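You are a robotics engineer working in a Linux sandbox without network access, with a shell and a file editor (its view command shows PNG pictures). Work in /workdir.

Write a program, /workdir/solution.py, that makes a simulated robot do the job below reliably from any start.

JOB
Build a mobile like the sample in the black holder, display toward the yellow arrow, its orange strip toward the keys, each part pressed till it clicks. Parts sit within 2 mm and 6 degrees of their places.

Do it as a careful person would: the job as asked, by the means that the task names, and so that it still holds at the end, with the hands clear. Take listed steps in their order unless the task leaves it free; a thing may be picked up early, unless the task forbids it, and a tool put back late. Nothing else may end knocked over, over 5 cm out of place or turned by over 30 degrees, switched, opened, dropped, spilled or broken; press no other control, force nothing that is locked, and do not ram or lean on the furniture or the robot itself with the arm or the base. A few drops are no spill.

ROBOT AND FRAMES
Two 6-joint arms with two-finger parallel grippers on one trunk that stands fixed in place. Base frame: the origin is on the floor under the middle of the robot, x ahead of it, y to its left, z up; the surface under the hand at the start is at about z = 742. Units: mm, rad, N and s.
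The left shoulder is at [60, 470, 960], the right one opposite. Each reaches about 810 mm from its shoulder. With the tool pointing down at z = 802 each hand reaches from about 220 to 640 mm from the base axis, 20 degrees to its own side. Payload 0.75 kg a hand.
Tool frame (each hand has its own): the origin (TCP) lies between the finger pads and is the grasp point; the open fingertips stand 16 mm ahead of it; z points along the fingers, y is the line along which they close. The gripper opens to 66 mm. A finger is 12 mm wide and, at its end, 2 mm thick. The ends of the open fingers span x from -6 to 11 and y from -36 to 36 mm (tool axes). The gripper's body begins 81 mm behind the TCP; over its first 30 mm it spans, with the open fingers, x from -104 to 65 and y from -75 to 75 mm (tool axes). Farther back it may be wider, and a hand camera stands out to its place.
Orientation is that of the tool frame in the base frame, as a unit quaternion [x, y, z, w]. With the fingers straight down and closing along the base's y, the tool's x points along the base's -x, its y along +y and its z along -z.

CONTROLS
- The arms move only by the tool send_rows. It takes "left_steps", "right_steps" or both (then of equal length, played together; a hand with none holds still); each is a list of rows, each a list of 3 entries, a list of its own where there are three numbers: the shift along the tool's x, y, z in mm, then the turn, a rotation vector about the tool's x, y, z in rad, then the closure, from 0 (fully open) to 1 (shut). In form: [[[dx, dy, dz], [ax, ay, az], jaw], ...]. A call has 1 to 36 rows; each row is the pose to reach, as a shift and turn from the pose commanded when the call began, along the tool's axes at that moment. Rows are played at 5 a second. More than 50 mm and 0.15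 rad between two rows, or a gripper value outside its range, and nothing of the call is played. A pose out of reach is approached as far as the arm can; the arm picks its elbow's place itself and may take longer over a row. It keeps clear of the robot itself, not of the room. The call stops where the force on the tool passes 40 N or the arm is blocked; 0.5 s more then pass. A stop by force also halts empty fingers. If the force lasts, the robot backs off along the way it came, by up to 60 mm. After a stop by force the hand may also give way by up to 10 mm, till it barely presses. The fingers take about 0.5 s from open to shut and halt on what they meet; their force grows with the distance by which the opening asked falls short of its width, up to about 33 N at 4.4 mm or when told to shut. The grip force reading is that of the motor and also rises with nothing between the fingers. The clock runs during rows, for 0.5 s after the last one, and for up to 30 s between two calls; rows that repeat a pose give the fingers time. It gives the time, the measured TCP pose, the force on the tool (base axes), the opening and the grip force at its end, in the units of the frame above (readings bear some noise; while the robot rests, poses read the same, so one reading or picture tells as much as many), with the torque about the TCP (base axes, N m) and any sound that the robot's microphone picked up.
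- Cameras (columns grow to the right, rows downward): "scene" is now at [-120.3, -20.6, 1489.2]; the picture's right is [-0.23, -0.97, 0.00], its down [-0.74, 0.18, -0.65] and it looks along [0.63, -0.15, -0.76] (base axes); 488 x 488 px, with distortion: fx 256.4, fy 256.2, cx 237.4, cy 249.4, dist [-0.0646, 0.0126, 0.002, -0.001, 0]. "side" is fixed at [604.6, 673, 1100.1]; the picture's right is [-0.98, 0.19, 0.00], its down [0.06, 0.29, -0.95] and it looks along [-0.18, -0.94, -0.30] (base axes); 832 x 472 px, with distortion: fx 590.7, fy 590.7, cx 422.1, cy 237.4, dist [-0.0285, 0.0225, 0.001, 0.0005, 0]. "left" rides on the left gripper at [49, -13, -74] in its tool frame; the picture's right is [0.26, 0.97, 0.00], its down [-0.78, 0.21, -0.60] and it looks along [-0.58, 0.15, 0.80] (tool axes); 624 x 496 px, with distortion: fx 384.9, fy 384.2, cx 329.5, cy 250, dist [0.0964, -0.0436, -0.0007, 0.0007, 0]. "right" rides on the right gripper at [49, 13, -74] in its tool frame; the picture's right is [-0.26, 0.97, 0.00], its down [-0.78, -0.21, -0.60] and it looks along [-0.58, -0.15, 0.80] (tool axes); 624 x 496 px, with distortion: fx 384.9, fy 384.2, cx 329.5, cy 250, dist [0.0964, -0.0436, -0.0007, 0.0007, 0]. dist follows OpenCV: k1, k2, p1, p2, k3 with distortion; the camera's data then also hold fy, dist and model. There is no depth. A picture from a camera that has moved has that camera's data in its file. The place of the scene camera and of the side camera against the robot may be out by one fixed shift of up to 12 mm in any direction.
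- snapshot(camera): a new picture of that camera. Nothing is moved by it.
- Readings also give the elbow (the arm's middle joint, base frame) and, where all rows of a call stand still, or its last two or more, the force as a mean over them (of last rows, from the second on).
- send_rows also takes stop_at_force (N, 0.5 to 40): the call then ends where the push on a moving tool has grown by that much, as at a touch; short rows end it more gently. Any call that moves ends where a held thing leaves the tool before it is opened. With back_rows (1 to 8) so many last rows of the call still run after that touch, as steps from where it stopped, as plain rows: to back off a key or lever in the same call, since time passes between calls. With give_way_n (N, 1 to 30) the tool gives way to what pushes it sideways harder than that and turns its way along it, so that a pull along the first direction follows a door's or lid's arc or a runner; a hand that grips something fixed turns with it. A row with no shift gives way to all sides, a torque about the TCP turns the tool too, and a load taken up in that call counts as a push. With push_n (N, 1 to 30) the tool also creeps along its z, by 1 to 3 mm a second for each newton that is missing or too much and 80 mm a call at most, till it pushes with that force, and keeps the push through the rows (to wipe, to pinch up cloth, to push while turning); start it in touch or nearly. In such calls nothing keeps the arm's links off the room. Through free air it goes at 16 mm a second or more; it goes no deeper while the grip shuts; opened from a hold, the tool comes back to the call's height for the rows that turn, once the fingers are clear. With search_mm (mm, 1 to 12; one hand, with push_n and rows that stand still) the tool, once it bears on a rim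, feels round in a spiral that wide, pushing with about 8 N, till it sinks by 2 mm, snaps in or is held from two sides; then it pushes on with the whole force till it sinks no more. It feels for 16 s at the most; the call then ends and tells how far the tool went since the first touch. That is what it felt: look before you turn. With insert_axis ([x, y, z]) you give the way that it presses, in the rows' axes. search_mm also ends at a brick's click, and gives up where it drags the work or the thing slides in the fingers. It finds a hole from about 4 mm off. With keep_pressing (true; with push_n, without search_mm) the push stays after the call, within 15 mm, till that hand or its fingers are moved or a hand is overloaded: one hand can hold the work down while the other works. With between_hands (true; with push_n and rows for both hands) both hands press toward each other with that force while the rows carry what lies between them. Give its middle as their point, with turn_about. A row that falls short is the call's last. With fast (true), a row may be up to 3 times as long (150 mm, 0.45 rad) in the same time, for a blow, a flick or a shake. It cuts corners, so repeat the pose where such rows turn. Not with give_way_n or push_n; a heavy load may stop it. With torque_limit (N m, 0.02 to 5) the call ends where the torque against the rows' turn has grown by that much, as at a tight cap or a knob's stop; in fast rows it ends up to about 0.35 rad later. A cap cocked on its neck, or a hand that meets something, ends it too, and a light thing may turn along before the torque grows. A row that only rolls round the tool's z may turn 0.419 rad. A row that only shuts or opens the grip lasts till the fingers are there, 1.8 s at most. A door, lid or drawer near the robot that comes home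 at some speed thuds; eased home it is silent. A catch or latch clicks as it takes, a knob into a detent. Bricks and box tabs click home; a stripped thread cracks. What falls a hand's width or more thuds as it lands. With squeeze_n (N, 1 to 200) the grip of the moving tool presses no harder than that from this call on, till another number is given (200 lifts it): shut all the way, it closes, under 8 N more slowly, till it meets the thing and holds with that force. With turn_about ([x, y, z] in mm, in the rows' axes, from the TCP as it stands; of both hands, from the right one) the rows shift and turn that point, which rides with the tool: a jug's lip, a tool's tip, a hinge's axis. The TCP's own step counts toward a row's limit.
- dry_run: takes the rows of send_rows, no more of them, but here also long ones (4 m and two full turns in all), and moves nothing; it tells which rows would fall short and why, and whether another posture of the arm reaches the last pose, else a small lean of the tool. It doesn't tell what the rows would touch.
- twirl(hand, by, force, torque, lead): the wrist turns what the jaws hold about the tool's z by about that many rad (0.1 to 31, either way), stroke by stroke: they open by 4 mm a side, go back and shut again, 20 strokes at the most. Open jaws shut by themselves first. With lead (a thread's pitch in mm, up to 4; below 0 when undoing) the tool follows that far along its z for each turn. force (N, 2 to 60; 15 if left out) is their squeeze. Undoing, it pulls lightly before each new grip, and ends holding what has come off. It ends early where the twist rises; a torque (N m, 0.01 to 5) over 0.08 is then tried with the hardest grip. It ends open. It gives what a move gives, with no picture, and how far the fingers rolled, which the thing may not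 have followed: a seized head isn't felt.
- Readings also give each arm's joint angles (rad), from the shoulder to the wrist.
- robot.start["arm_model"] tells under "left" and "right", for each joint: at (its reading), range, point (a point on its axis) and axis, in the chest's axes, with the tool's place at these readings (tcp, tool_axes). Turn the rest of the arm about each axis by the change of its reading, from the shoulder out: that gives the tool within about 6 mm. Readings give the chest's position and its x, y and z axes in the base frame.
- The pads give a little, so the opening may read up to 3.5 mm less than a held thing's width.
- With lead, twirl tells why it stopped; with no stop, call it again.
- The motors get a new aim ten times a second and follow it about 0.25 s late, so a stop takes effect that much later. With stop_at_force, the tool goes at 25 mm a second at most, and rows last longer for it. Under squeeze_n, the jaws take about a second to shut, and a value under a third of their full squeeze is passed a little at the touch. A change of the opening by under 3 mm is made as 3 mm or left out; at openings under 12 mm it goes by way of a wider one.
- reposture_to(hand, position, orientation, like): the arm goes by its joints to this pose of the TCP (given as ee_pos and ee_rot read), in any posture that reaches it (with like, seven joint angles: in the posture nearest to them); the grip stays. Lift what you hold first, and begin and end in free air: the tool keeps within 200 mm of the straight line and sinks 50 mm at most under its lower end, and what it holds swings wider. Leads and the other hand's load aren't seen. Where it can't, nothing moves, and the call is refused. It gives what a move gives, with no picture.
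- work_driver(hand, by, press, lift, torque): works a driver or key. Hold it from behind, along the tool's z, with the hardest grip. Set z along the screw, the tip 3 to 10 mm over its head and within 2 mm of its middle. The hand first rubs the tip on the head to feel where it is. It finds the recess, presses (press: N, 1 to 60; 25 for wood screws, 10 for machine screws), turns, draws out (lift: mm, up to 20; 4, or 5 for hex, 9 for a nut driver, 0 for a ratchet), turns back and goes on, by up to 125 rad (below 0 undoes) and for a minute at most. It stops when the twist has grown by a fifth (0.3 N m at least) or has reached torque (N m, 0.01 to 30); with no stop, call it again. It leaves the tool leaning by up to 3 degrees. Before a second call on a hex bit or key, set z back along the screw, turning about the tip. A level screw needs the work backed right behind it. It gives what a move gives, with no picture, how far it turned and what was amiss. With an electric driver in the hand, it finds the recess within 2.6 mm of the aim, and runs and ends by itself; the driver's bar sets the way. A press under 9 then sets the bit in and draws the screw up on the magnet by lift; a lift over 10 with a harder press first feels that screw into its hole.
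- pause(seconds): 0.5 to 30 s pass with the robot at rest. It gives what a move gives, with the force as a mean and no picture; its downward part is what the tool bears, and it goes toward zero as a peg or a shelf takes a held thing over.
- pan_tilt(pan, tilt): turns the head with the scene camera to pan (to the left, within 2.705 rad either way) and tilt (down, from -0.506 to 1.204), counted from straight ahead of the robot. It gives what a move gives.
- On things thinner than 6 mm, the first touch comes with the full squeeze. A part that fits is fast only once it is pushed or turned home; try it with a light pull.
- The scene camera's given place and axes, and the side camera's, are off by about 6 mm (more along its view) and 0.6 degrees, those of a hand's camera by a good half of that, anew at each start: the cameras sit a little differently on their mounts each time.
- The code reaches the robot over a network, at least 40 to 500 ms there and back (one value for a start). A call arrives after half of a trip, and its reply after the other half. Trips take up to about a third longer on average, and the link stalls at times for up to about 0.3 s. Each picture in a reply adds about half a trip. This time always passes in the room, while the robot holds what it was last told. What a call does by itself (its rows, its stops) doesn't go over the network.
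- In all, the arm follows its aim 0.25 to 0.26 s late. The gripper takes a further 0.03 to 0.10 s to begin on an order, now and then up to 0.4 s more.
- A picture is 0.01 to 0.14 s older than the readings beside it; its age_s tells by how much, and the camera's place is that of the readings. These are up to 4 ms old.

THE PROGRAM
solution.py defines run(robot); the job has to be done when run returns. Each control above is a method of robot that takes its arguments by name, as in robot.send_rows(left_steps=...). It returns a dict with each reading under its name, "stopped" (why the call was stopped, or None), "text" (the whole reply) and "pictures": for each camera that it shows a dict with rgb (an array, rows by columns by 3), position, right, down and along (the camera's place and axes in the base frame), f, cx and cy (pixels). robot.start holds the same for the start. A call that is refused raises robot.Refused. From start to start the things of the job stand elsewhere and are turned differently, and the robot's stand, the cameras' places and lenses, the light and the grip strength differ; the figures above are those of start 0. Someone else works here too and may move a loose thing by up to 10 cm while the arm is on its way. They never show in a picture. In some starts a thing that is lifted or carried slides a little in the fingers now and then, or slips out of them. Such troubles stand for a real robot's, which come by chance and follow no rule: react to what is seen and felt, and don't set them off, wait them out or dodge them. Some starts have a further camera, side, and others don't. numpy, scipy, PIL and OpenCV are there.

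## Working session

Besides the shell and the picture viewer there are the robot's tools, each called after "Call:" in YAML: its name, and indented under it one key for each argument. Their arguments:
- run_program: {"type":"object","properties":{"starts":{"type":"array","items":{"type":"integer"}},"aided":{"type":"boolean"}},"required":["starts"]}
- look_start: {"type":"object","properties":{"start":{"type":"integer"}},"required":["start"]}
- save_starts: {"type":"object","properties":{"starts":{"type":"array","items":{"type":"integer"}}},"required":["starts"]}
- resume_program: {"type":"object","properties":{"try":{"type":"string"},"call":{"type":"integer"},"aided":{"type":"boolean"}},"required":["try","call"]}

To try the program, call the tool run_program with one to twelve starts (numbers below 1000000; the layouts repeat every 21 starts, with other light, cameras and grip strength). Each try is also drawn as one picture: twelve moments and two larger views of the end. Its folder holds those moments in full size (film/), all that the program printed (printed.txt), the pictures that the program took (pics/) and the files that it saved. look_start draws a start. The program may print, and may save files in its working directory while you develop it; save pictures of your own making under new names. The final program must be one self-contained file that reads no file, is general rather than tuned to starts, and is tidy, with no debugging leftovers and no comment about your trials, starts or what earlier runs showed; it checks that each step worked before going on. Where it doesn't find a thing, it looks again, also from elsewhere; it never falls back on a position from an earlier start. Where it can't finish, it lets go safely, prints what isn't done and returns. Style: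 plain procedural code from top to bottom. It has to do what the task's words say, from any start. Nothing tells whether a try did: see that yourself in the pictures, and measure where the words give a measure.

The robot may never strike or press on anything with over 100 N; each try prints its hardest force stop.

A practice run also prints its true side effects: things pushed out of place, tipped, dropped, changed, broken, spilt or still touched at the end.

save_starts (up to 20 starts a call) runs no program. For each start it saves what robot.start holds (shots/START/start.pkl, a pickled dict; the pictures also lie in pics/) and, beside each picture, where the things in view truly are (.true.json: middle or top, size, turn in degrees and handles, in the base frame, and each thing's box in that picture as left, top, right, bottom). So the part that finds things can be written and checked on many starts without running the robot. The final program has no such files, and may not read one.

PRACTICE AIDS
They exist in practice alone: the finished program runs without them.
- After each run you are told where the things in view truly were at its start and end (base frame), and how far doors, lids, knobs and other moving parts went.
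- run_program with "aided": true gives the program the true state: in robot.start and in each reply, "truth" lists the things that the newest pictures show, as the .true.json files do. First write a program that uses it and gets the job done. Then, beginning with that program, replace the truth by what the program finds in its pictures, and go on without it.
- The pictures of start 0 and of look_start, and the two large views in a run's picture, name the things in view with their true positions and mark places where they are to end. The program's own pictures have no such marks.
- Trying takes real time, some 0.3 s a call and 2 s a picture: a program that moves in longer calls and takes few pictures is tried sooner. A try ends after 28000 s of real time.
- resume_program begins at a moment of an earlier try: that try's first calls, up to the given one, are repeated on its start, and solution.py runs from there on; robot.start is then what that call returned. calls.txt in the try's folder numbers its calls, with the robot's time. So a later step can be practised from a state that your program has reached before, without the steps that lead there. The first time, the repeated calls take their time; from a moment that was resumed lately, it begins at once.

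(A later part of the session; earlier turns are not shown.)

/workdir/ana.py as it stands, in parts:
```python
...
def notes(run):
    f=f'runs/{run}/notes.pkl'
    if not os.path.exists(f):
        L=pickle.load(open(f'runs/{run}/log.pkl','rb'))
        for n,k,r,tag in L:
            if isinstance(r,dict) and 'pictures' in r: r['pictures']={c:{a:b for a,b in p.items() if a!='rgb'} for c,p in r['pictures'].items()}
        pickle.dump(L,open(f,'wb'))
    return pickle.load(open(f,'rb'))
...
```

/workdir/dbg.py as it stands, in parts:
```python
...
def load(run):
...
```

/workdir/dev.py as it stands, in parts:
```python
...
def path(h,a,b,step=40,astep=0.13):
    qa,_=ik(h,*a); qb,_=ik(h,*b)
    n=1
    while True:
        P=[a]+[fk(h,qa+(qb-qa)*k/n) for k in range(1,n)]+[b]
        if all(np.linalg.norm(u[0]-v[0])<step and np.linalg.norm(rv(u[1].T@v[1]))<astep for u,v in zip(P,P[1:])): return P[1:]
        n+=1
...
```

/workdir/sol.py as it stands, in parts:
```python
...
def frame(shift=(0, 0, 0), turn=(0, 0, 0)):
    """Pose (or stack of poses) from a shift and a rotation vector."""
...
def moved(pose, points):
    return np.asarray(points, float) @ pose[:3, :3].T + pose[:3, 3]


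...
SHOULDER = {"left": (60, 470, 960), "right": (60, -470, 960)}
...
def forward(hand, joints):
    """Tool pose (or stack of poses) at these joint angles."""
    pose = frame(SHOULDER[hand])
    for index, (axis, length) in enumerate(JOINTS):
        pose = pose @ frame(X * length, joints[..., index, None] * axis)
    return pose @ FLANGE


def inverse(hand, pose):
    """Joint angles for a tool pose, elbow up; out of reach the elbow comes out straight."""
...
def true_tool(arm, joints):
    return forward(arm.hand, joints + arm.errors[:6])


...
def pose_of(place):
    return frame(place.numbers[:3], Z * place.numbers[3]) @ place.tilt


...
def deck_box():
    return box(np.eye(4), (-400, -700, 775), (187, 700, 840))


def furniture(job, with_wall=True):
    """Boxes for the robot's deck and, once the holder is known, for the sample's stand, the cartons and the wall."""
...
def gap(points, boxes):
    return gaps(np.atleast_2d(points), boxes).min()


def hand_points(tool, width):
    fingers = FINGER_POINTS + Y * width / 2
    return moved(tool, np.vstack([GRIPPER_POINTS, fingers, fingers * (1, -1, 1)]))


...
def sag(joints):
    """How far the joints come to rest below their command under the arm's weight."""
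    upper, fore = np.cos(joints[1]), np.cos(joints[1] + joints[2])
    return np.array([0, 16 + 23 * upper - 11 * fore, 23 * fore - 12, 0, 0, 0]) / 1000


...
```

Call:
run_program:
  starts: [300,301,302,303,304,305,306,307,308,309,310,311]
  aided: true

```text
start 300: the program ran to its end; ended at 2068 s after 1185 calls; force stops 0; side effects: none; picture: runs/030_start300/film.png
truly, at the start (base frame, mm): keypad phone body middle [368.0, 104.0, 749.0], turned -89.0 degrees; small display middle [525.0, 101.0, 755.0], turned -96.0 degrees; call keycap middle [565.0, -113.0, 745.0], turned 112.0 degrees; end keycap middle [303.0, -18.0, 745.0], turned -9.0 degrees; one keycap middle [382.0, -385.0, 745.0], turned 55.0 degrees; two keycap middle [419.0, -255.0, 745.0], turned 48.0 degrees; three keycap middle [325.0, -228.0, 745.0], turned 166.0 degrees; four keycap middle [369.0, -315.0, 745.0], turned 25.0 degrees; five keycap middle [604.0, -124.0, 745.0], turned -140.0 degrees; six keycap middle [466.0, -207.0, 745.0], turned 30.0 degrees; seven keycap middle [504.0, -166.0, 745.0], turned -150.0 degrees; eight keycap middle [522.0, -300.0, 745.0], turned -128.0 degrees; nine keycap middle [340.0, -38.0, 745.0], turned -81.0 degrees; star keycap middle [641.0, -324.0, 745.0], turned 1.0 degrees; zero keycap middle [404.0, -115.0, 745.0], turned -48.0 degrees; hash keycap middle [302.0, -160.0, 745.0], turned 56.0 degrees
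truly, at the end (base frame, mm): keypad phone body middle [480.0, -30.0, 763.0], turned -90.0 degrees; small display middle [514.0, -30.0, 765.0], turned -90.0 degrees; call keycap middle [480.0, -13.0, 767.0], turned -89.0 degrees; end keycap middle [480.0, -47.0, 767.0], turned -91.0 degrees; one keycap middle [467.0, -13.0, 767.0], turned -89.0 degrees; two keycap middle [467.0, -30.0, 767.0], turned -89.0 degrees; three keycap middle [467.0, -47.0, 767.0], turned -90.0 degrees; four keycap middle [454.0, -13.0, 767.0], turned -90.0 degrees; five keycap middle [454.0, -30.0, 767.0], turned -90.0 degrees; six keycap middle [454.0, -47.0, 767.0], turned -91.0 degrees; seven keycap middle [441.0, -13.0, 767.0], turned -89.0 degrees; eight keycap middle [441.0, -30.0, 767.0], turned -89.0 degrees; nine keycap middle [441.0, -47.0, 767.0], turned -90.0 degrees; star keycap middle [428.0, -13.0, 767.0], turned -90.0 degrees; zero keycap middle [428.0, -30.0, 767.0], turned -91.0 degrees; hash keycap middle [428.0, -47.0, 767.0], turned -91.0 degrees
  [scenario] phone
  [scenario] moved body call 335
4: the body has left its place during work on the 4
4: the body has left its place during work on the 4
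  [drop] # call 590
#: the # slipped out of the fingers
  [drop] 3 call 674
3: the right arm was stopped: dropped on purpose (practice)
  [scenario] moved body call 759
7: the body has left its place during work on the 7
7: the body has left its place during work on the 7
calls 1185 real 2164s cpu 285s

start 301: the program ran to its end; ended at 1510 s after 926 calls; force stops 0; side effects: none; picture: runs/030_start301/film.png
truly, at the start (base frame, mm): keypad phone body middle [376.0, 62.0, 749.0], turned -80.0 degrees; small display middle [560.0, 117.0, 755.0], turned -108.0 degrees; call keycap middle [484.0, -251.0, 745.0], turned -127.0 degrees; end keycap middle [528.0, -288.0, 745.0], turned -68.0 degrees; one keycap middle [580.0, -423.0, 745.0], turned 33.0 degrees; two keycap middle [549.0, -240.0, 745.0], turned -85.0 degrees; four keycap middle [411.0, -114.0, 745.0], turned -160.0 degrees; five keycap middle [351.0, -185.0, 745.0], turned 15.0 degrees; six keycap middle [480.0, -126.0, 745.0], turned -73.0 degrees; seven keycap middle [392.0, -152.0, 745.0], turned 97.0 degrees; eight keycap middle [487.0, -339.0, 745.0], turned 46.0 degrees; nine keycap middle [407.0, -261.0, 745.0], turned -76.0 degrees; star keycap middle [364.0, -62.0, 745.0], turned 17.0 degrees; zero keycap middle [337.0, -360.0, 745.0], turned -50.0 degrees; hash keycap middle [579.0, -166.0, 745.0], turned -146.0 degrees; red front cover middle [410.0, 221.0, 745.0], turned -96.0 degrees
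truly, at the end (base frame, mm): keypad phone body middle [480.0, -30.0, 763.0], turned -90.0 degrees; small display middle [514.0, -30.0, 765.0], turned -90.0 degrees; call keycap middle [480.0, -14.0, 767.0], turned -90.0 degrees; end keycap middle [480.0, -47.0, 767.0], turned -91.0 degrees; one keycap middle [467.0, -14.0, 767.0], turned -90.0 degrees; two keycap middle [467.0, -30.0, 767.0], turned -91.0 degrees; three keycap middle [467.0, -47.0, 767.0], turned -89.0 degrees; four keycap middle [454.0, -14.0, 767.0], turned -89.0 degrees; five keycap middle [454.0, -30.0, 767.0], turned -91.0 degrees; six keycap middle [454.0, -47.0, 767.0], turned -90.0 degrees; seven keycap middle [441.0, -14.0, 767.0], turned -89.0 degrees; eight keycap middle [441.0, -30.0, 767.0], turned -90.0 degrees; nine keycap middle [441.0, -47.0, 767.0], turned -90.0 degrees; star keycap middle [428.0, -14.0, 767.0], turned -90.0 degrees; zero keycap middle [428.0, -30.0, 767.0], turned -90.0 degrees; hash keycap middle [428.0, -47.0, 767.0], turned -90.0 degrees
  [scenario] none
  [drop] 3 call 570
3: the 3 slipped out of the fingers
calls 926 real 1609s cpu 165s

start 302: the program ran to its end; ended at 3518 s after 1581 calls; force stops 0; side effects: kp hash on the floor; picture: runs/030_start302/film.png
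truly, at the start (base frame, mm): keypad phone body middle [379.0, 112.0, 749.0], turned -108.0 degrees; small display middle [531.0, 151.0, 755.0], turned -128.0 degrees; call keycap middle [594.0, -77.0, 745.0], turned 148.0 degrees; end keycap middle [324.0, -239.0, 745.0], turned -169.0 degrees; one keycap middle [432.0, -117.0, 745.0], turned 13.0 degrees; two keycap middle [442.0, -385.0, 745.0], turned -173.0 degrees; three keycap middle [314.0, -270.0, 745.0], turned -100.0 degrees; four keycap middle [351.0, -86.0, 745.0], turned 65.0 degrees; five keycap middle [363.0, -182.0, 745.0], turned -169.0 degrees; six keycap middle [396.0, -321.0, 745.0], turned 69.0 degrees; seven keycap middle [494.0, -167.0, 745.0], turned -143.0 degrees; eight keycap middle [479.0, -206.0, 745.0], turned 76.0 degrees; nine keycap middle [475.0, -416.0, 745.0], turned -117.0 degrees; star keycap middle [335.0, -37.0, 745.0], turned 63.0 degrees; zero keycap middle [346.0, -397.0, 745.0], turned 107.0 degrees; hash keycap middle [297.0, -162.0, 745.0], turned 124.0 degrees
truly, at the end (base frame, mm): keypad phone body middle [480.0, -30.0, 763.0], turned -90.0 degrees; small display middle [514.0, -30.0, 765.0], turned -89.0 degrees; call keycap middle [480.0, -14.0, 767.0], turned -90.0 degrees; end keycap middle [480.0, -47.0, 767.0], turned -90.0 degrees; one keycap middle [467.0, -14.0, 767.0], turned -90.0 degrees; two keycap middle [467.0, -30.0, 767.0], turned -90.0 degrees; three keycap middle [467.0, -47.0, 767.0], turned -90.0 degrees; four keycap middle [454.0, -14.0, 767.0], turned -90.0 degrees; five keycap middle [454.0, -30.0, 767.0], turned -90.0 degrees; six keycap middle [454.0, -47.0, 767.0], turned -90.0 degrees; seven keycap middle [441.0, -14.0, 767.0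], turned -90.0 degrees; eight keycap middle [441.0, -30.0, 767.0], turned -90.0 degrees; nine keycap middle [441.0, -47.0, 767.0], turned -87.0 degrees; star keycap middle [428.0, -14.0, 767.0], turned -91.0 degrees; zero keycap middle [428.0, -30.0, 767.0], turned -90.0 degrees; hash keycap middle [348.0, 156.0, 6.0], turned 19.0 degrees
  [scenario] none
  [drop] # call 520
#: the # slipped out of the fingers
  [drop] # call 585
#: the # slipped out of the fingers
#: the # is nowhere to be seen
  [drop] 5 call 975
5: the 5 slipped out of the fingers
#: the fingers missed the #
#: the # is nowhere to be seen
#: the right arm was stopped: stopped in row 13 (right hand): the arm was blocked (hand on something outside); the commanded pose is now the measured one
#: the # is nowhere to be seen
Stopped: the # could not be fitted. Not fitted: #, cover
calls 1581 real 3253s cpu 627s

start 303: the program ran to its end; ended at 1957 s after 980 calls; force stops 0; side effects: none; picture: runs/030_start303/film.png
truly, at the start (base frame, mm): keypad phone body middle [372.0, 111.0, 749.0], turned -86.0 degrees; small display middle [530.0, 147.0, 755.0], turned -81.0 degrees; call keycap middle [486.0, -126.0, 745.0], turned 3.0 degrees; end keycap middle [522.0, -209.0, 745.0], turned -36.0 degrees; one keycap middle [518.0, -138.0, 745.0], turned 145.0 degrees; two keycap middle [569.0, 38.0, 745.0], turned 118.0 degrees; three keycap middle [419.0, 44.0, 745.0], turned -45.0 degrees; four keycap middle [352.0, -231.0, 745.0], turned -118.0 degrees; five keycap middle [538.0, -315.0, 745.0], turned 63.0 degrees; six keycap middle [611.0, -334.0, 745.0], turned -64.0 degrees; seven keycap middle [365.0, -49.0, 745.0], turned 115.0 degrees; eight keycap middle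 [581.0, -68.0, 745.0], turned 66.0 degrees; nine keycap middle [424.0, -229.0, 745.0], turned -130.0 degrees; star keycap middle [575.0, -193.0, 745.0], turned 172.0 degrees; zero keycap middle [481.0, -246.0, 745.0], turned -104.0 degrees; hash keycap middle [363.0, 38.0, 745.0], turned 5.0 degrees
truly, at the end (base frame, mm): keypad phone body middle [480.0, -30.0, 763.0], turned -90.0 degrees; small display middle [514.0, -30.0, 765.0], turned -90.0 degrees; call keycap middle [480.0, -14.0, 767.0], turned -91.0 degrees; end keycap middle [480.0, -47.0, 767.0], turned -90.0 degrees; one keycap middle [467.0, -14.0, 767.0], turned -90.0 degrees; two keycap middle [467.0, -30.0, 767.0], turned -90.0 degrees; three keycap middle [467.0, -47.0, 767.0], turned -90.0 degrees; four keycap middle [454.0, -14.0, 767.0], turned -90.0 degrees; five keycap middle [454.0, -30.0, 767.0], turned -90.0 degrees; six keycap middle [454.0, -47.0, 767.0], turned -90.0 degrees; seven keycap middle [441.0, -14.0, 767.0], turned -91.0 degrees; eight keycap middle [441.0, -30.0, 767.0], turned -90.0 degrees; nine keycap middle [441.0, -47.0, 767.0], turned -91.0 degrees; star keycap middle [428.0, -14.0, 767.0], turned -90.0 degrees; zero keycap middle [428.0, -30.0, 767.0], turned -90.0 degrees; hash keycap middle [428.0, -47.0, 767.0], turned -89.0 degrees
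  [scenario] offmat
  [scenario] moved 6 call 261
  [scenario] moved 1 call 460
  [drop] 1 call 512
1: the 1 slipped out of the fingers
  [scenario] moved 9 call 628
calls 980 real 1986s cpu 237s

start 304: the program ran to its end; ended at 2521 s after 1268 calls; force stops 0; side effects: none; picture: runs/030_start304/film.png
truly, at the start (base frame, mm): keypad phone body middle [364.0, 93.0, 749.0], turned -83.0 degrees; small display middle [471.0, 94.0, 755.0], turned -93.0 degrees; call keycap middle [297.0, 9.0, 745.0], turned -46.0 degrees; end keycap middle [587.0, -251.0, 745.0], turned 167.0 degrees; one keycap middle [431.0, -150.0, 745.0], turned 158.0 degrees; two keycap middle [536.0, -137.0, 745.0], turned 81.0 degrees; three keycap middle [406.0, -111.0, 745.0], turned 51.0 degrees; four keycap middle [461.0, -326.0, 745.0], turned -179.0 degrees; five keycap middle [372.0, -291.0, 745.0], turned -10.0 degrees; six keycap middle [420.0, -356.0, 745.0], turned 50.0 degrees; seven keycap middle [342.0, -132.0, 745.0], turned 122.0 degrees; eight keycap middle [466.0, -104.0, 745.0], turned 23.0 degrees; nine keycap middle [467.0, -154.0, 745.0], turned -147.0 degrees; star keycap middle [477.0, -270.0, 745.0], turned 90.0 degrees; zero keycap middle [332.0, -89.0, 745.0], turned -58.0 degrees; hash keycap middle [591.0, -128.0, 745.0], turned 161.0 degrees
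truly, at the end (base frame, mm): keypad phone body middle [480.0, -30.0, 763.0], turned -90.0 degrees; small display middle [514.0, -30.0, 765.0], turned -90.0 degrees; call keycap middle [480.0, -14.0, 767.0], turned -91.0 degrees; end keycap middle [480.0, -47.0, 767.0], turned -90.0 degrees; one keycap middle [467.0, -14.0, 767.0], turned -90.0 degrees; two keycap middle [467.0, -30.0, 767.0], turned -90.0 degrees; three keycap middle [467.0, -47.0, 767.0], turned -90.0 degrees; four keycap middle [454.0, -14.0, 767.0], turned -89.0 degrees; five keycap middle [454.0, -30.0, 767.0], turned -90.0 degrees; six keycap middle [454.0, -47.0, 767.0], turned -90.0 degrees; seven keycap middle [441.0, -13.0, 767.0], turned -90.0 degrees; eight keycap middle [441.0, -30.0, 767.0], turned -90.0 degrees; nine keycap middle [441.0, -47.0, 767.0], turned -87.0 degrees; star keycap middle [428.0, -13.0, 767.0], turned -90.0 degrees; zero keycap middle [428.0, -30.0, 767.0], turned -88.0 degrees; hash keycap middle [428.0, -47.0, 767.0], turned -90.0 degrees
  [scenario] offmat
  [scenario] moved 6 call 377
  [scenario] moved 1 call 566
  [scenario] moved 9 call 760
8: the 8 slipped out of the fingers
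  [drop] 8 call 1036
8: the 8 slipped out of the fingers
calls 1268 real 2484s cpu 298s

start 305: the program ran to its end; ended at 2341 s after 1337 calls; force stops 0; side effects: none; picture: runs/030_start305/film.png
truly, at the start (base frame, mm): keypad phone body middle [430.0, 91.0, 749.0], turned 74.0 degrees; small display middle [551.0, 118.0, 755.0], turned -67.0 degrees; call keycap middle [447.0, -106.0, 745.0], turned 61.0 degrees; end keycap middle [410.0, -134.0, 745.0], turned -49.0 degrees; one keycap middle [460.0, -290.0, 745.0], turned -178.0 degrees; two keycap middle [584.0, -299.0, 745.0], turned -27.0 degrees; three keycap middle [619.0, 84.0, 745.0], turned 60.0 degrees; four keycap middle [506.0, -107.0, 745.0], turned 118.0 degrees; five keycap middle [381.0, -250.0, 745.0], turned 62.0 degrees; six keycap middle [641.0, -271.0, 745.0], turned 77.0 degrees; seven keycap middle [584.0, -121.0, 745.0], turned -24.0 degrees; eight keycap middle [417.0, -173.0, 745.0], turned 127.0 degrees; nine keycap middle [324.0, 51.0, 745.0], turned -126.0 degrees; star keycap middle [565.0, -170.0, 745.0], turned -179.0 degrees; zero keycap middle [349.0, -298.0, 745.0], turned 79.0 degrees; hash keycap middle [413.0, -257.0, 745.0], turned -59.0 degrees
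truly, at the end (base frame, mm): keypad phone body middle [480.0, -30.0, 763.0], turned -90.0 degrees; small display middle [514.0, -30.0, 765.0], turned -90.0 degrees; call keycap middle [480.0, -14.0, 767.0], turned -90.0 degrees; end keycap middle [480.0, -47.0, 767.0], turned -90.0 degrees; one keycap middle [467.0, -14.0, 767.0], turned -89.0 degrees; two keycap middle [467.0, -30.0, 767.0], turned -90.0 degrees; three keycap middle [467.0, -47.0, 767.0], turned -90.0 degrees; four keycap middle [454.0, -14.0, 767.0], turned -90.0 degrees; five keycap middle [454.0, -30.0, 767.0], turned -90.0 degrees; six keycap middle [454.0, -47.0, 767.0], turned -90.0 degrees; seven keycap middle [441.0, -14.0, 767.0], turned -90.0 degrees; eight keycap middle [441.0, -30.0, 767.0], turned -89.0 degrees; nine keycap middle [441.0, -47.0, 767.0], turned -90.0 degrees; star keycap middle [428.0, -14.0, 767.0], turned -90.0 degrees; zero keycap middle [428.0, -30.0, 767.0], turned -89.0 degrees; hash keycap middle [428.0, -47.0, 767.0], turned -90.0 degrees
  [scenario] phone
  [drop] call call 188
call: the call slipped out of the fingers
call: the call slipped out of the fingers
  [drop] call call 265
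call: the right arm was stopped: dropped on purpose (practice)
  [scenario] moved body call 402
4: the body has left its place during work on the 4
4: the body has left its place during work on the 4
  [drop] 1 call 726
1: the 1 slipped out of the fingers
  [scenario] moved body call 846
7: the body has left its place during work on the 7
7: the body has left its place during work on the 7
calls 1337 real 2491s cpu 346s

start 306: the program ran to its end; ended at 2137 s after 1294 calls; force stops 0; side effects: none; picture: runs/030_start306/film.png
truly, at the start (base frame, mm): keypad phone body middle [389.0, 84.0, 749.0], turned -89.0 degrees; small display middle [585.0, 104.0, 755.0], turned -90.0 degrees; call keycap middle [339.0, -216.0, 745.0], turned 124.0 degrees; end keycap middle [341.0, 8.0, 745.0], turned 24.0 degrees; one keycap middle [442.0, -428.0, 745.0], turned 162.0 degrees; two keycap middle [499.0, -102.0, 745.0], turned 92.0 degrees; three keycap middle [602.0, -47.0, 745.0], turned 137.0 degrees; four keycap middle [441.0, -387.0, 745.0], turned -162.0 degrees; five keycap middle [511.0, -170.0, 745.0], turned 28.0 degrees; six keycap middle [446.0, -146.0, 745.0], turned -144.0 degrees; seven keycap middle [450.0, -293.0, 745.0], turned 127.0 degrees; eight keycap middle [418.0, -113.0, 745.0], turned -164.0 degrees; nine keycap middle [611.0, -164.0, 745.0], turned -168.0 degrees; star keycap middle [562.0, -164.0, 745.0], turned -6.0 degrees; zero keycap middle [339.0, -252.0, 745.0], turned 60.0 degrees; hash keycap middle [340.0, -82.0, 745.0], turned 28.0 degrees
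truly, at the end (base frame, mm): keypad phone body middle [480.0, -30.0, 763.0], turned -90.0 degrees; small display middle [514.0, -30.0, 765.0], turned -89.0 degrees; call keycap middle [480.0, -13.0, 767.0], turned -89.0 degrees; end keycap middle [480.0, -47.0, 767.0], turned -90.0 degrees; one keycap middle [467.0, -13.0, 767.0], turned -91.0 degrees; two keycap middle [467.0, -30.0, 767.0], turned -89.0 degrees; three keycap middle [467.0, -47.0, 767.0], turned -90.0 degrees; four keycap middle [454.0, -13.0, 767.0], turned -90.0 degrees; five keycap middle [454.0, -30.0, 767.0], turned -90.0 degrees; six keycap middle [454.0, -47.0, 767.0], turned -91.0 degrees; seven keycap middle [441.0, -13.0, 767.0], turned -90.0 degrees; eight keycap middle [441.0, -30.0, 767.0], turned -90.0 degrees; nine keycap middle [441.0, -47.0, 767.0], turned -89.0 degrees; star keycap middle [428.0, -13.0, 767.0], turned -91.0 degrees; zero keycap middle [428.0, -30.0, 767.0], turned -91.0 degrees; hash keycap middle [428.0, -47.0, 767.0], turned -91.0 degrees
  [scenario] none
display: the fingers did not get down to the display
  [drop] 4 call 350
4: the right arm was stopped: dropped on purpose (practice)
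  [drop] 5 call 821
5: the 5 slipped out of the fingers
5: the fingers missed the 5
calls 1294 real 2180s cpu 239s

start 307: the program ran to its end; ended at 2163 s after 1142 calls; force stops 0; side effects: none; picture: runs/030_start307/film.png
truly, at the start (base frame, mm): keypad phone body middle [311.0, -111.0, 749.0], turned -1.0 degrees; small display middle [554.0, 55.0, 755.0], turned -111.0 degrees; call keycap middle [344.0, -317.0, 745.0], turned -60.0 degrees; end keycap middle [595.0, -161.0, 745.0], turned -53.0 degrees; one keycap middle [385.0, -451.0, 745.0], turned -25.0 degrees; two keycap middle [553.0, -107.0, 745.0], turned -174.0 degrees; three keycap middle [548.0, -279.0, 745.0], turned -74.0 degrees; four keycap middle [547.0, -144.0, 745.0], turned -30.0 degrees; five keycap middle [300.0, -7.0, 745.0], turned -100.0 degrees; six keycap middle [349.0, -403.0, 745.0], turned -56.0 degrees; seven keycap middle [390.0, -227.0, 745.0], turned -151.0 degrees; eight keycap middle [496.0, 25.0, 745.0], turned -1.0 degrees; nine keycap middle [396.0, 66.0, 745.0], turned -116.0 degrees; star keycap middle [474.0, -234.0, 745.0], turned 127.0 degrees; zero keycap middle [415.0, -173.0, 745.0], turned -147.0 degrees; hash keycap middle [265.0, -17.0, 745.0], turned -179.0 degrees
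truly, at the end (base frame, mm): keypad phone body middle [430.0, -80.0, 763.0], turned -90.0 degrees; small display middle [464.0, -80.0, 765.0], turned -89.0 degrees; call keycap middle [430.0, -63.0, 767.0], turned -90.0 degrees; end keycap middle [430.0, -96.0, 767.0], turned -90.0 degrees; one keycap middle [417.0, -63.0, 767.0], turned -90.0 degrees; two keycap middle [417.0, -80.0, 767.0], turned -89.0 degrees; three keycap middle [417.0, -96.0, 767.0], turned -90.0 degrees; four keycap middle [404.0, -63.0, 767.0], turned -90.0 degrees; five keycap middle [404.0, -80.0, 767.0], turned -89.0 degrees; six keycap middle [404.0, -96.0, 767.0], turned -90.0 degrees; seven keycap middle [391.0, -63.0, 767.0], turned -90.0 degrees; eight keycap middle [391.0, -80.0, 767.0], turned -90.0 degrees; nine keycap middle [391.0, -96.0, 767.0], turned -91.0 degrees; star keycap middle [378.0, -63.0, 767.0], turned -89.0 degrees; zero keycap middle [378.0, -80.0, 767.0], turned -89.0 degrees; hash keycap middle [378.0, -96.0, 767.0], turned -89.0 degrees
  [scenario] offmat
body: the body did not go into its seat
body: the body slipped out of the fingers
display: the display slipped out of the fingers
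  [drop] display call 213
display: the display slipped out of the fingers
  [scenario] moved 6 call 405
  [scenario] moved 1 call 569
  [drop] 1 call 604
1: the right arm was stopped: dropped on purpose (practice)
  [scenario] the fingers missed the 9
  [drop] 9 call 797
9: the 9 slipped out of the fingers
calls 1142 real 2157s cpu 250s

start 308: the program ran to its end; ended at 1858 s after 1042 calls; force stops 0; side effects: none; picture: runs/030_start308/film.png
truly, at the start (base frame, mm): keypad phone body middle [278.0, 330.0, 749.0], turned 60.0 degrees; small display middle [370.0, 241.0, 755.0], turned -19.0 degrees; call keycap middle [526.0, 42.0, 745.0], turned 88.0 degrees; end keycap middle [494.0, -159.0, 745.0], turned -36.0 degrees; one keycap middle [573.0, -199.0, 745.0], turned -145.0 degrees; two keycap middle [389.0, -79.0, 745.0], turned -20.0 degrees; three keycap middle [409.0, 190.0, 745.0], turned 85.0 degrees; four keycap middle [573.0, -41.0, 745.0], turned 0.0 degrees; five keycap middle [425.0, -44.0, 745.0], turned -114.0 degrees; six keycap middle [493.0, 129.0, 745.0], turned -78.0 degrees; seven keycap middle [240.0, 41.0, 745.0], turned -27.0 degrees; eight keycap middle [268.0, 58.0, 745.0], turned -21.0 degrees; nine keycap middle [455.0, -133.0, 745.0], turned 175.0 degrees; star keycap middle [329.0, -72.0, 745.0], turned -22.0 degrees; zero keycap middle [235.0, -12.0, 745.0], turned 44.0 degrees; hash keycap middle [541.0, -133.0, 745.0], turned 69.0 degrees
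truly, at the end (base frame, mm): keypad phone body middle [396.0, 70.0, 763.0], turned -45.0 degrees; small display middle [420.0, 94.0, 765.0], turned -45.0 degrees; call keycap middle [384.0, 82.0, 767.0], turned -45.0 degrees; end keycap middle [408.0, 58.0, 767.0], turned -46.0 degrees; one keycap middle [375.0, 73.0, 767.0], turned -45.0 degrees; two keycap middle [387.0, 61.0, 767.0], turned -45.0 degrees; three keycap middle [399.0, 49.0, 767.0], turned -46.0 degrees; four keycap middle [366.0, 64.0, 767.0], turned -45.0 degrees; five keycap middle [378.0, 52.0, 767.0], turned -45.0 degrees; six keycap middle [389.0, 40.0, 767.0], turned -45.0 degrees; seven keycap middle [357.0, 54.0, 767.0], turned -46.0 degrees; eight keycap middle [368.0, 43.0, 767.0], turned -45.0 degrees; nine keycap middle [380.0, 31.0, 767.0], turned -44.0 degrees; star keycap middle [348.0, 45.0, 767.0], turned -45.0 degrees; zero keycap middle [359.0, 33.0, 767.0], turned -46.0 degrees; hash keycap middle [371.0, 22.0, 767.0], turned -46.0 degrees
  [scenario] none
  [drop] 4 call 265
4: the 4 slipped out of the fingers
  [drop] * call 379
*: the * slipped out of the fingers
  [drop] 9 call 741
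9: the 9 slipped out of the fingers
9: the 9 slipped out of the fingers
calls 1042 real 1984s cpu 249s

start 309: the program ran to its end; ended at 2373 s after 1298 calls; force stops 0; side effects: none; picture: runs/030_start309/film.png
truly, at the start (base frame, mm): keypad phone body middle [313.0, 36.0, 749.0], turned -42.0 degrees; small display middle [353.0, 153.0, 755.0], turned -34.0 degrees; call keycap middle [608.0, -177.0, 745.0], turned -8.0 degrees; end keycap middle [479.0, 149.0, 745.0], turned 149.0 degrees; one keycap middle [530.0, -82.0, 745.0], turned 92.0 degrees; two keycap middle [315.0, -45.0, 745.0], turned -149.0 degrees; three keycap middle [543.0, -121.0, 745.0], turned -45.0 degrees; four keycap middle [564.0, 27.0, 745.0], turned 95.0 degrees; five keycap middle [406.0, -139.0, 745.0], turned -81.0 degrees; six keycap middle [610.0, -123.0, 745.0], turned -87.0 degrees; seven keycap middle [657.0, -185.0, 745.0], turned 160.0 degrees; eight keycap middle [215.0, 78.0, 745.0], turned 133.0 degrees; nine keycap middle [439.0, 186.0, 745.0], turned 94.0 degrees; star keycap middle [576.0, -235.0, 745.0], turned 92.0 degrees; zero keycap middle [260.0, 101.0, 745.0], turned 122.0 degrees; hash keycap middle [580.0, 71.0, 745.0], turned -23.0 degrees
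truly, at the end (base frame, mm): keypad phone body middle [432.0, 35.0, 763.0], turned -45.0 degrees; small display middle [456.0, 59.0, 765.0], turned -45.0 degrees; call keycap middle [420.0, 47.0, 767.0], turned -46.0 degrees; end keycap middle [443.0, 23.0, 767.0], turned -46.0 degrees; one keycap middle [411.0, 38.0, 767.0], turned -45.0 degrees; two keycap middle [423.0, 26.0, 767.0], turned -45.0 degrees; three keycap middle [434.0, 14.0, 767.0], turned -45.0 degrees; four keycap middle [402.0, 29.0, 767.0], turned -43.0 degrees; five keycap middle [413.0, 17.0, 767.0], turned -45.0 degrees; six keycap middle [425.0, 5.0, 767.0], turned -44.0 degrees; seven keycap middle [392.0, 19.0, 767.0], turned -46.0 degrees; eight keycap middle [404.0, 8.0, 767.0], turned -44.0 degrees; nine keycap middle [416.0, -4.0, 767.0], turned -45.0 degrees; star keycap middle [383.0, 10.0, 767.0], turned -45.0 degrees; zero keycap middle [395.0, -2.0, 767.0], turned -45.0 degrees; hash keycap middle [407.0, -13.0, 767.0], turned -47.0 degrees
  [scenario] phone
  [drop] body call 94
body: the body slipped out of the fingers
  [scenario] moved body call 363
4: the body has left its place during work on the 4
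  [scenario] moved body call 835
7: the body has left its place during work on the 7
calls 1298 real 2375s cpu 294s

start 310: the program ran to its end; ended at 1992 s after 1120 calls; force stops 0; side effects: none; picture: runs/030_start310/film.png
truly, at the start (base frame, mm): keypad phone body middle [313.0, -37.0, 749.0], turned -141.0 degrees; small display middle [419.0, 263.0, 755.0], turned -42.0 degrees; call keycap middle [542.0, -105.0, 745.0], turned 81.0 degrees; end keycap middle [265.0, 63.0, 745.0], turned 19.0 degrees; one keycap middle [547.0, -211.0, 745.0], turned 171.0 degrees; two keycap middle [429.0, -1.0, 745.0], turned 144.0 degrees; three keycap middle [522.0, -75.0, 745.0], turned 139.0 degrees; four keycap middle [392.0, -93.0, 745.0], turned -102.0 degrees; five keycap middle [463.0, -24.0, 745.0], turned -34.0 degrees; six keycap middle [559.0, -138.0, 745.0], turned -94.0 degrees; seven keycap middle [456.0, 24.0, 745.0], turned -44.0 degrees; eight keycap middle [358.0, 159.0, 745.0], turned -67.0 degrees; nine keycap middle [466.0, -130.0, 745.0], turned 148.0 degrees; star keycap middle [596.0, -3.0, 745.0], turned 60.0 degrees; zero keycap middle [510.0, 46.0, 745.0], turned -26.0 degrees; hash keycap middle [304.0, 128.0, 745.0], turned 93.0 degrees
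truly, at the end (base frame, mm): keypad phone body middle [396.0, 71.0, 763.0], turned -45.0 degrees; small display middle [420.0, 95.0, 765.0], turned -45.0 degrees; call keycap middle [384.0, 83.0, 767.0], turned -45.0 degrees; end keycap middle [408.0, 59.0, 767.0], turned -45.0 degrees; one keycap middle [375.0, 73.0, 767.0], turned -45.0 degrees; two keycap middle [387.0, 62.0, 767.0], turned -45.0 degrees; three keycap middle [399.0, 50.0, 767.0], turned -45.0 degrees; four keycap middle [366.0, 64.0, 767.0], turned -45.0 degrees; five keycap middle [378.0, 53.0, 767.0], turned -45.0 degrees; six keycap middle [389.0, 41.0, 767.0], turned -45.0 degrees; seven keycap middle [357.0, 55.0, 767.0], turned -43.0 degrees; eight keycap middle [369.0, 43.0, 767.0], turned -45.0 degrees; nine keycap middle [380.0, 32.0, 767.0], turned -44.0 degrees; star keycap middle [348.0, 46.0, 767.0], turned -45.0 degrees; zero keycap middle [359.0, 34.0, 767.0], turned -46.0 degrees; hash keycap middle [371.0, 22.0, 767.0], turned -45.0 degrees
  [scenario] offmat
  [drop] display call 115
display: the display slipped out of the fingers
  [scenario] moved 6 call 338
  [scenario] moved 1 call 556
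  [scenario] moved 9 call 783
calls 1120 real 2082s cpu 257s

start 311: the program ran to its end; ended at 2102 s after 1171 calls; force stops 0; side effects: none; picture: runs/030_start311/film.png
truly, at the start (base frame, mm): keypad phone body middle [344.0, 88.0, 749.0], turned 104.0 degrees; small display middle [500.0, 103.0, 755.0], turned -54.0 degrees; call keycap middle [398.0, -178.0, 745.0], turned 128.0 degrees; end keycap middle [455.0, -318.0, 745.0], turned 122.0 degrees; one keycap middle [371.0, -237.0, 745.0], turned 32.0 degrees; two keycap middle [248.0, 47.0, 745.0], turned -40.0 degrees; three keycap middle [382.0, -114.0, 745.0], turned -84.0 degrees; four keycap middle [260.0, -156.0, 745.0], turned -82.0 degrees; five keycap middle [205.0, -56.0, 745.0], turned 135.0 degrees; six keycap middle [249.0, -2.0, 745.0], turned 148.0 degrees; seven keycap middle [350.0, -271.0, 745.0], turned 57.0 degrees; eight keycap middle [292.0, -124.0, 745.0], turned -121.0 degrees; nine keycap middle [450.0, -259.0, 745.0], turned -14.0 degrees; star keycap middle [524.0, -145.0, 745.0], turned 23.0 degrees; zero keycap middle [225.0, -284.0, 745.0], turned 54.0 degrees; hash keycap middle [446.0, 34.0, 745.0], turned -164.0 degrees
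truly, at the end (base frame, mm): keypad phone body middle [380.0, -29.0, 763.0], turned -90.0 degrees; small display middle [414.0, -29.0, 765.0], turned -90.0 degrees; call keycap middle [380.0, -13.0, 767.0], turned -91.0 degrees; end keycap middle [380.0, -46.0, 767.0], turned -90.0 degrees; one keycap middle [367.0, -13.0, 767.0], turned -91.0 degrees; two keycap middle [367.0, -29.0, 767.0], turned -89.0 degrees; three keycap middle [367.0, -46.0, 767.0], turned -91.0 degrees; four keycap middle [354.0, -13.0, 767.0], turned -90.0 degrees; five keycap middle [354.0, -29.0, 767.0], turned -90.0 degrees; six keycap middle [354.0, -46.0, 767.0], turned -90.0 degrees; seven keycap middle [341.0, -13.0, 767.0], turned -90.0 degrees; eight keycap middle [341.0, -29.0, 767.0], turned -90.0 degrees; nine keycap middle [341.0, -46.0, 767.0], turned -90.0 degrees; star keycap middle [328.0, -13.0, 767.0], turned -90.0 degrees; zero keycap middle [328.0, -29.0, 767.0], turned -90.0 degrees; hash keycap middle [328.0, -46.0, 767.0], turned -90.0 degrees
  [scenario] none
  [drop] end call 212
end: the end slipped out of the fingers
  [drop] 4 call 248
4: the right arm was stopped: dropped on purpose (practice)
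  [drop] # call 422
#: the # slipped out of the fingers
#: the fingers did not get down to the #
  [drop] 1 call 625
1: the 1 slipped out of the fingers
  [drop] 5 call 878
5: the 5 slipped out of the fingers
0: the 0 did not go into its seat
  [drop] 2 call 1054
2: the 2 slipped out of the fingers
calls 1171 real 2092s cpu 250s
```

```bash
cd /workdir; cat t34.py; cat > t79.py <<'E'
from ana import *
import pickle
run=sys.argv[1]; tagw=sys.argv[2]; i=0
J=pickle.load(open(f'runs/{run}/ck_last.pkl','rb')); H=np.linalg.inv(pose_of(J.holder.place)); last=None
for n,k,r,tag in notes(run)[1:]:
    if isinstance(r,dict) and 'text' in r:
        i+=1
        if tag==tagw and r.get('stopped'): print(i,'STOP',r['stopped'][:70])
        for t in r.get('truth',[]) or []:
            if t['name']==sys.argv[3] and n=='snapshot' and (t['centre'],t['tilt'])!=last: last=(t['centre'],t['tilt']); print(i,'truth',moved(H,t['centre']).round(),t['tilt'])
    elif tag==tagw and n=='plan': print(i,n,r[:3],round(r[4],2),moved(H,r[6][:3,3]).round())
    elif tag==tagw and n=='grip': print(i,n,r[0],r[3])
E
OPENBLAS_NUM_THREADS=1 python t79.py 030_start302 '#' 'hash keycap'
```

```text
from ana import *
run=sys.argv[1]; a,b=int(sys.argv[2]),int(sys.argv[3])
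i=0
for n,k,r,tag in notes(run)[1:]:
    if isinstance(r,dict) and 'text' in r:
        i+=1
        if a<=i<=b:
            h=[l for l in r['text'].split('\n') if l.startswith('heard')]
            hand='left' if 'left_steps' in k or k.get('camera')=='left' or k.get('hand')=='left' else 'right'
            if n=='snapshot':
                T=[(t['name'][:10],np.round(t['centre'],1).tolist(),t['foot_top_z'],t.get('yaw')) for t in r.get('truth',[]) if any(w in t['name'] for w in sys.argv[4:])]
                print(i,n,hand,T)
            else: print(i,n,hand,tag,r.get(hand+'_ee_pos'),r.get(hand+'_ft_force'),r.get(hand+'_width'),h)
    elif a<=i<=b and n not in('state','seated','known','observe'): print('    ',n,str(r)[:200].replace('\n',' '))
6 truth [ 134. -187.    1.] 0
503 plan ('#', 'right', True) 0.0 [ 132. -183.    0.]
515 grip # 13.7
519 truth [ 21. -55.  63.] 1
520 STOP dropped on purpose (practice)
525 truth [ -23. -125.    1.] 180
537 plan ('# stray', 'right', False) 0.02 [ -26. -122.   -0.]
546 grip # 10.1
549 truth [  27. -152.   34.] 180
567 truth [  29. -150.    1.] 180
567 plan ('# roll stray', 'left', False) 1.15 [  26. -146.   -0.]
582 grip # 13.7
585 STOP dropped on purpose (practice)
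588 truth [-184. -135. -738.] 90
1132 plan ('# roll stray', 'right', False) 1.98 [15. 27. 26.]
1141 grip # 0.0
1400 STOP stopped in row 13 (right hand): the arm was blocked (hand on something
```

```bash
cd /workdir; cat > t80.py <<'E'
from ana import *
import pickle
run=sys.argv[1]; at=int(sys.argv[2]); i=0
J=pickle.load(open(f'runs/{run}/ck_last.pkl','rb')); H=np.linalg.inv(pose_of(J.holder.place))
for n,k,r,tag in notes(run)[1:]:
    if isinstance(r,dict) and 'text' in r:
        i+=1
        if i==at: print(r['text'][:900])
        if at-2<=i<=at+1 and n=='send_rows': print(i,list(k),len(list(k.values())[0]),'elbows',r['left_elbow'],r['right_elbow'],r['left_ee_pos'],r['right_ee_pos'])
    elif n=='state' and at-3<=i<=at+1:
        pts=hand_points(r[1],66); g=[round(gap(pts,[b]),1) for b in furniture(J)]
        print(i,r[0],'tool',r[1][:3,3],'in holder',moved(H,r[1][:3,3]).round(),'z',r[1][:3,2],'joints',r[2],'cmd',r[3],g)
E
OPENBLAS_NUM_THREADS=1 python t80.py 030_start302 1400
```

```text
1397 right tool [ 608.2 -399.   938.5] in holder [373. 123. 195.] z [ 0.1 -0.5 -0.9] joints [ 0.3 -0.6  0.7 -0.6  1.5 -1.5] cmd [ 0.3 -0.6  0.7 -0.6  1.5 -1.5] [np.float64(365.5), np.float64(238.3), np.float64(242.9), np.float64(42.3), np.float64(153.4)]
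1399 ['right_steps'] 17 elbows [53.4, 472.0, 1265.9] [236.9, -491.0, 1209.1] [334.2, 397.0, 1003.7] [495.8, -561.1, 938.5]
1399 right tool [ 502.3 -558.1  938. ] in holder [531.  16. 195.] z [-0.1 -0.2 -1. ] joints [-0.1 -0.9  1.2 -0.2  1.4 -0.7] cmd [-0.1 -1.   1.2 -0.2  1.4 -0.7] [np.float64(298.0), np.float64(433.2), np.float64(443.5), np.float64(76.2), np.float64(204.3)]
clock: 2962.2
left_ee_pos: [334.1, 396.9, 1003.6]
left_ee_rot: [0.002, 1.0, -0.006, -0.01]
left_ft_force: [-0.2, 0.8, 0.3]
left_ft_torque: [-0.05, 0.01, 0.01]
left_width: 66.1
left_gripper_force: 0.2
left_joint angles: [0.25, -0.218, 0.0, 1.998, 0.017, 1.377, 0.243]
left_elbow: [53.4, 472.0, 1265.9]
right_ee_pos: [409.2, -558.2, 945.5]
right_ee_rot: [0.117, 0.989, 0.062, -0.065]
right_ft_force: [-5.1, 1.7, -1.2]
right_ft_torque: [-0.02, 0.03, -0.06]
right_width: 66.1
right_gripper_force: 0.1
right_joint angles: [-0.302, 0.166, 0.0, 1.758, 0.099, 1.37, -0.094]
right_elbow: [163.1, -501.8, 1246.0]
right joints allow a turn about the tool's z of: [3.142, -2.967]
chest position: [0.0, 0.1, 960.0]
chest axes: [[1.0, -0.0002, 0.0001], [0.0002, 1.0, 0.0], [-0.0001, 0.0, 1.0]]
head pan, tilt: [-0.194, 1.075]
stops so far: 1
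stopped in row 13 (right hand): the arm was blocked (hand on something o
1400 ['right_steps'] 17 elbows [53.4, 472.0, 1265.9] [163.1, -501.8, 1246.0] [334.1, 396.9, 1003.6] [409.2, -558.2, 945.5]
1400 right tool [ 416.1 -556.9  945.6] in holder [530. -70. 202.] z [-0.1  0.1 -1. ] joints [-0.3 -1.2  1.6  0.1  1.4 -0.1] cmd [-0.6 -1.4  1.8  0.2  1.3  0.3] [np.float64(226.7), np.float64(523.4), np.float64(529.6), np.float64(126.3), np.float64(287.8)]
```

```bash
cd /workdir; ls runs/030_start302/film; python - <<'E'
import cv2,numpy as np,glob,os
d='runs/030_start302/'
fs=sorted(glob.glob(d+'pics/1[45]*.png'),key=lambda f:int(os.path.basename(f).split('_')[0])); print(fs[8:30])
a=cv2.imread(sorted(glob.glob(d+'film/*'))[0]); b=cv2.imread('runs/030_start306/film/'+sorted(os.listdir('runs/030_start306/film'))[-1]); c=cv2.imread('start0/pics/000_side.png')
h=640; cv2.imwrite('tmp/a.png',np.hstack([cv2.resize(x,(int(x.shape[1]*h/x.shape[0]),h)) for x in (a,c)]))
E
```

```text
00_0s.png
01_95s.png
02_161s.png
03_336s.png
04_527s.png
05_903s.png
06_1117s.png
07_1535s.png
08_1893s.png
09_2585s.png
10_3021s.png
11_3518s.png
['runs/030_start302/pics/1423_right.png', 'runs/030_start302/pics/1425_right.png', 'runs/030_start302/pics/1427_right.png', 'runs/030_start302/pics/1429_right.png', 'runs/030_start302/pics/1432_right.png', 'runs/030_start302/pics/1434_right.png', 'runs/030_start302/pics/1438_left.png', 'runs/030_start302/pics/1441_left.png', 'runs/030_start302/pics/1443_left.png', 'runs/030_start302/pics/1445_left.png', 'runs/030_start302/pics/1447_left.png', 'runs/030_start302/pics/1449_left.png', 'runs/030_start302/pics/1453_right.png', 'runs/030_start302/pics/1457_right.png', 'runs/030_start302/pics/1460_right.png', 'runs/030_start302/pics/1465_left.png', 'runs/030_start302/pics/1470_right.png',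 'runs/030_start302/pics/1477_right.png', 'runs/030_start302/pics/1481_right.png', 'runs/030_start302/pics/1483_right.png', 'runs/030_start302/pics/1485_right.png', 'runs/030_start302/pics/1487_right.png']
```

View /workdir/tmp/a.png

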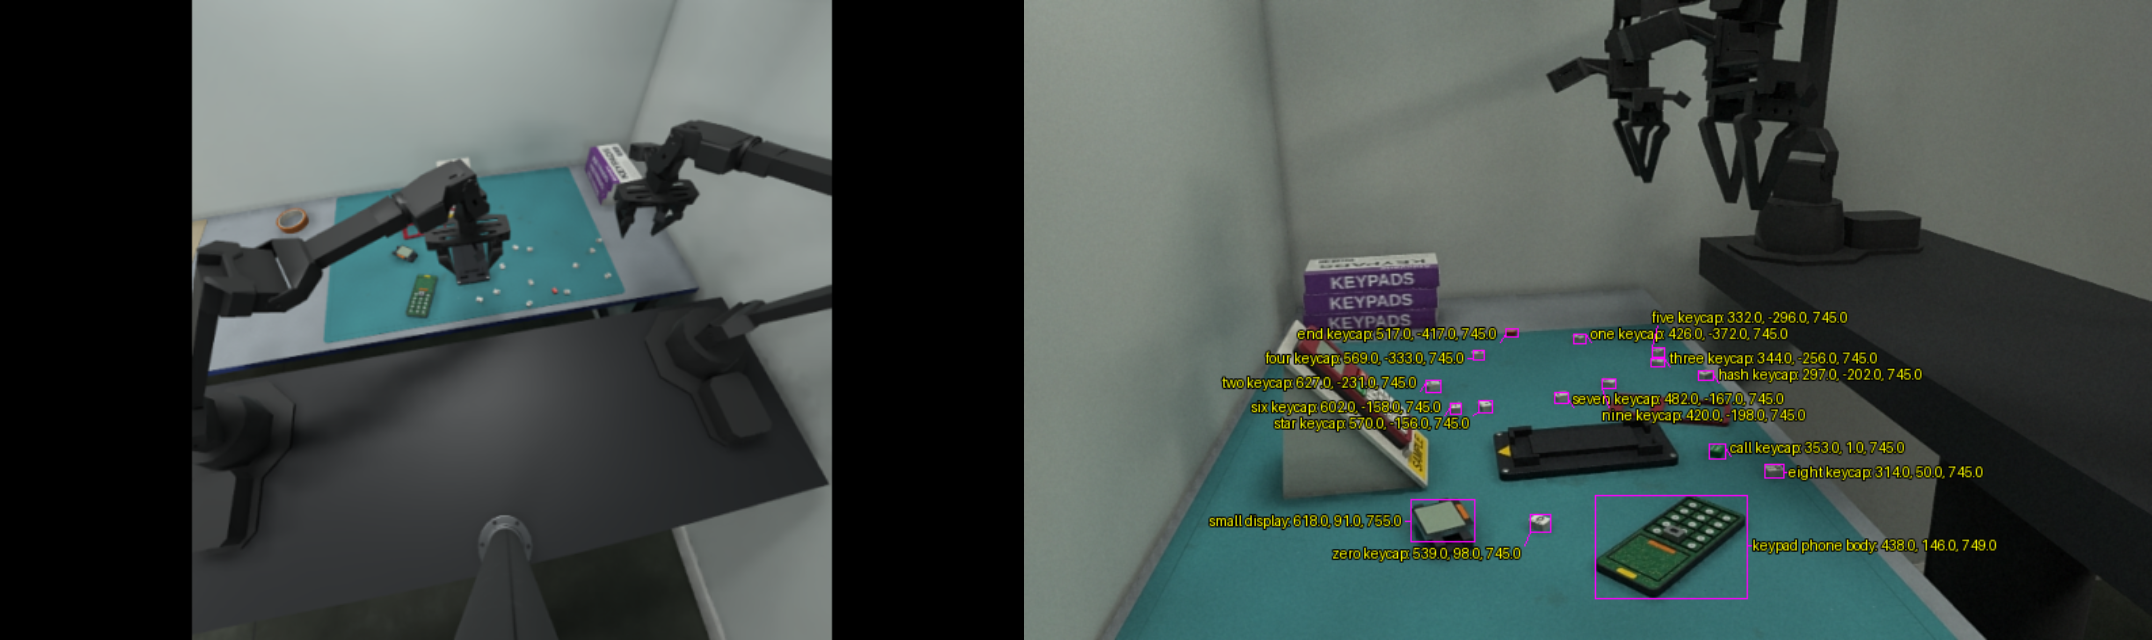

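```bash
cd /workdir; cat > t81.py <<'E'
from ana import *
import pickle,glob
out=[]
for run in sorted(glob.glob('runs/0[23][0678]_*')):
    run=run[5:]
    if run<'026': continue
    J=pickle.load(open(f'runs/{run}/ck_last.pkl','rb')); H=np.linalg.inv(pose_of(J.holder.place)); i=0; mx=(0,0); my=(0,0); rows=None; dk=(999,0); ex=(0,0); ey=(0,0)
    for n,k,r,tag in notes(run)[1:]:
        if isinstance(r,dict) and 'text' in r:
            i+=1
            if n=='send_rows':
                rows=list(k.values())[0]; stopped=r['stopped']
                for h in SHOULDER: e=moved(H,r[h+'_elbow']); ex=max(ex,(round(e[0]),i)); ey=max(ey,(round(e[1]),i))
        elif n=='state':
            arm=J.arms[r[0]]; end=forward(r[0],r[3]); st=frame([x[0] for x in rows],[x[1] for x in rows]); cmds=end@np.linalg.inv(st[-1])@st
            js=[r[2]] if stopped else [q+sag(q) for c in cmds[::2] for q in [inverse(r[0],c)]]+[r[2]]
            for q in js:
                P=hand_points(true_tool(arm,q),66); p=moved(H,P); mx=max(mx,(round(p[:,0].max()),i)); my=max(my,(round(p[:,1].max()),i)); dk=min(dk,(round(gap(P,[deck_box()])),i))
    out.append(f'{run[4:]} x{mx} y{my} deck{dk}')
print('\n'.join(' | '.join(out[i:i+2]) for i in range(0,len(out),2)))
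E
OPENBLAS_NUM_THREADS=1 python t81.py
```

```text
start18 x(451, 778) y(332, 51) deck(26, 918) | start20 x(504, 397) y(259, 79) deck(28, 748)
start22 x(414, 402) y(294, 908) deck(16, 856) | start24 x(487, 461) y(309, 8) deck(16, 941)
start26 x(547, 336) y(199, 61) deck(30, 140) | start27 x(655, 1245) y(280, 1203) deck(50, 916)
start28 x(497, 86) y(248, 60) deck(21, 93) | start29 x(559, 90) y(223, 88) deck(38, 200)
start30 x(449, 46) y(216, 46) deck(9, 55) | start31 x(451, 3) y(161, 343) deck(55, 594)
start36 x(466, 83) y(320, 80) deck(5, 745) | start4 x(502, 671) y(369, 681) deck(2, 347)
start100 x(444, 473) y(293, 630) deck(11, 231) | start101 x(452, 977) y(284, 65) deck(-7, 637)
start102 x(392, 86) y(307, 57) deck(31, 95) | start103 x(454, 636) y(223, 83) deck(21, 876)
start104 x(464, 826) y(238, 70) deck(47, 414) | start105 x(507, 245) y(237, 50) deck(18, 531)
start106 x(414, 759) y(304, 8) deck(17, 54) | start107 x(450, 3) y(231, 64) deck(30, 844)
start108 x(486, 287) y(303, 48) deck(17, 82) | start109 x(440, 254) y(301, 630) deck(-2, 930)
start110 x(469, 709) y(236, 54) deck(32, 111) | start111 x(469, 706) y(237, 75) deck(26, 1096)
start112 x(494, 530) y(240, 51) deck(21, 96) | start113 x(624, 669) y(217, 70) deck(34, 886)
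start114 x(448, 54) y(186, 42) deck(46, 55) | start115 x(624, 654) y(274, 1243) deck(38, 920)
start116 x(640, 1036) y(279, 1732) deck(24, 1334) | start117 x(449, 3) y(197, 49) deck(22, 61)
start118 x(496, 609) y(276, 54) deck(22, 185) | start119 x(609, 3) y(313, 780) deck(4, 893)
start120 x(426, 908) y(310, 63) deck(4, 1192) | start121 x(444, 681) y(293, 776) deck(13, 217)
start122 x(451, 1121) y(238, 72) deck(-6, 552) | start123 x(541, 401) y(308, 43) deck(24, 1190)
start300 x(469, 617) y(239, 74) deck(26, 1115) | start301 x(524, 87) y(251, 82) deck(21, 94)
start302 x(635, 1572) y(274, 1447) deck(34, 964) | start303 x(602, 649) y(253, 491) deck(12, 47)
start304 x(612, 406) y(242, 54) deck(29, 1123) | start305 x(452, 13) y(203, 532) deck(24, 989)
start306 x(450, 13) y(204, 68) deck(21, 90) | start307 x(533, 596) y(269, 50) deck(25, 184)
start308 x(434, 77) y(319, 68) deck(6, 836) | start309 x(443, 851) y(304, 849) deck(5, 1148)
start310 x(552, 587) y(309, 62) deck(12, 228) | start311 x(452, 1119) y(281, 448) deck(-6, 863)
```

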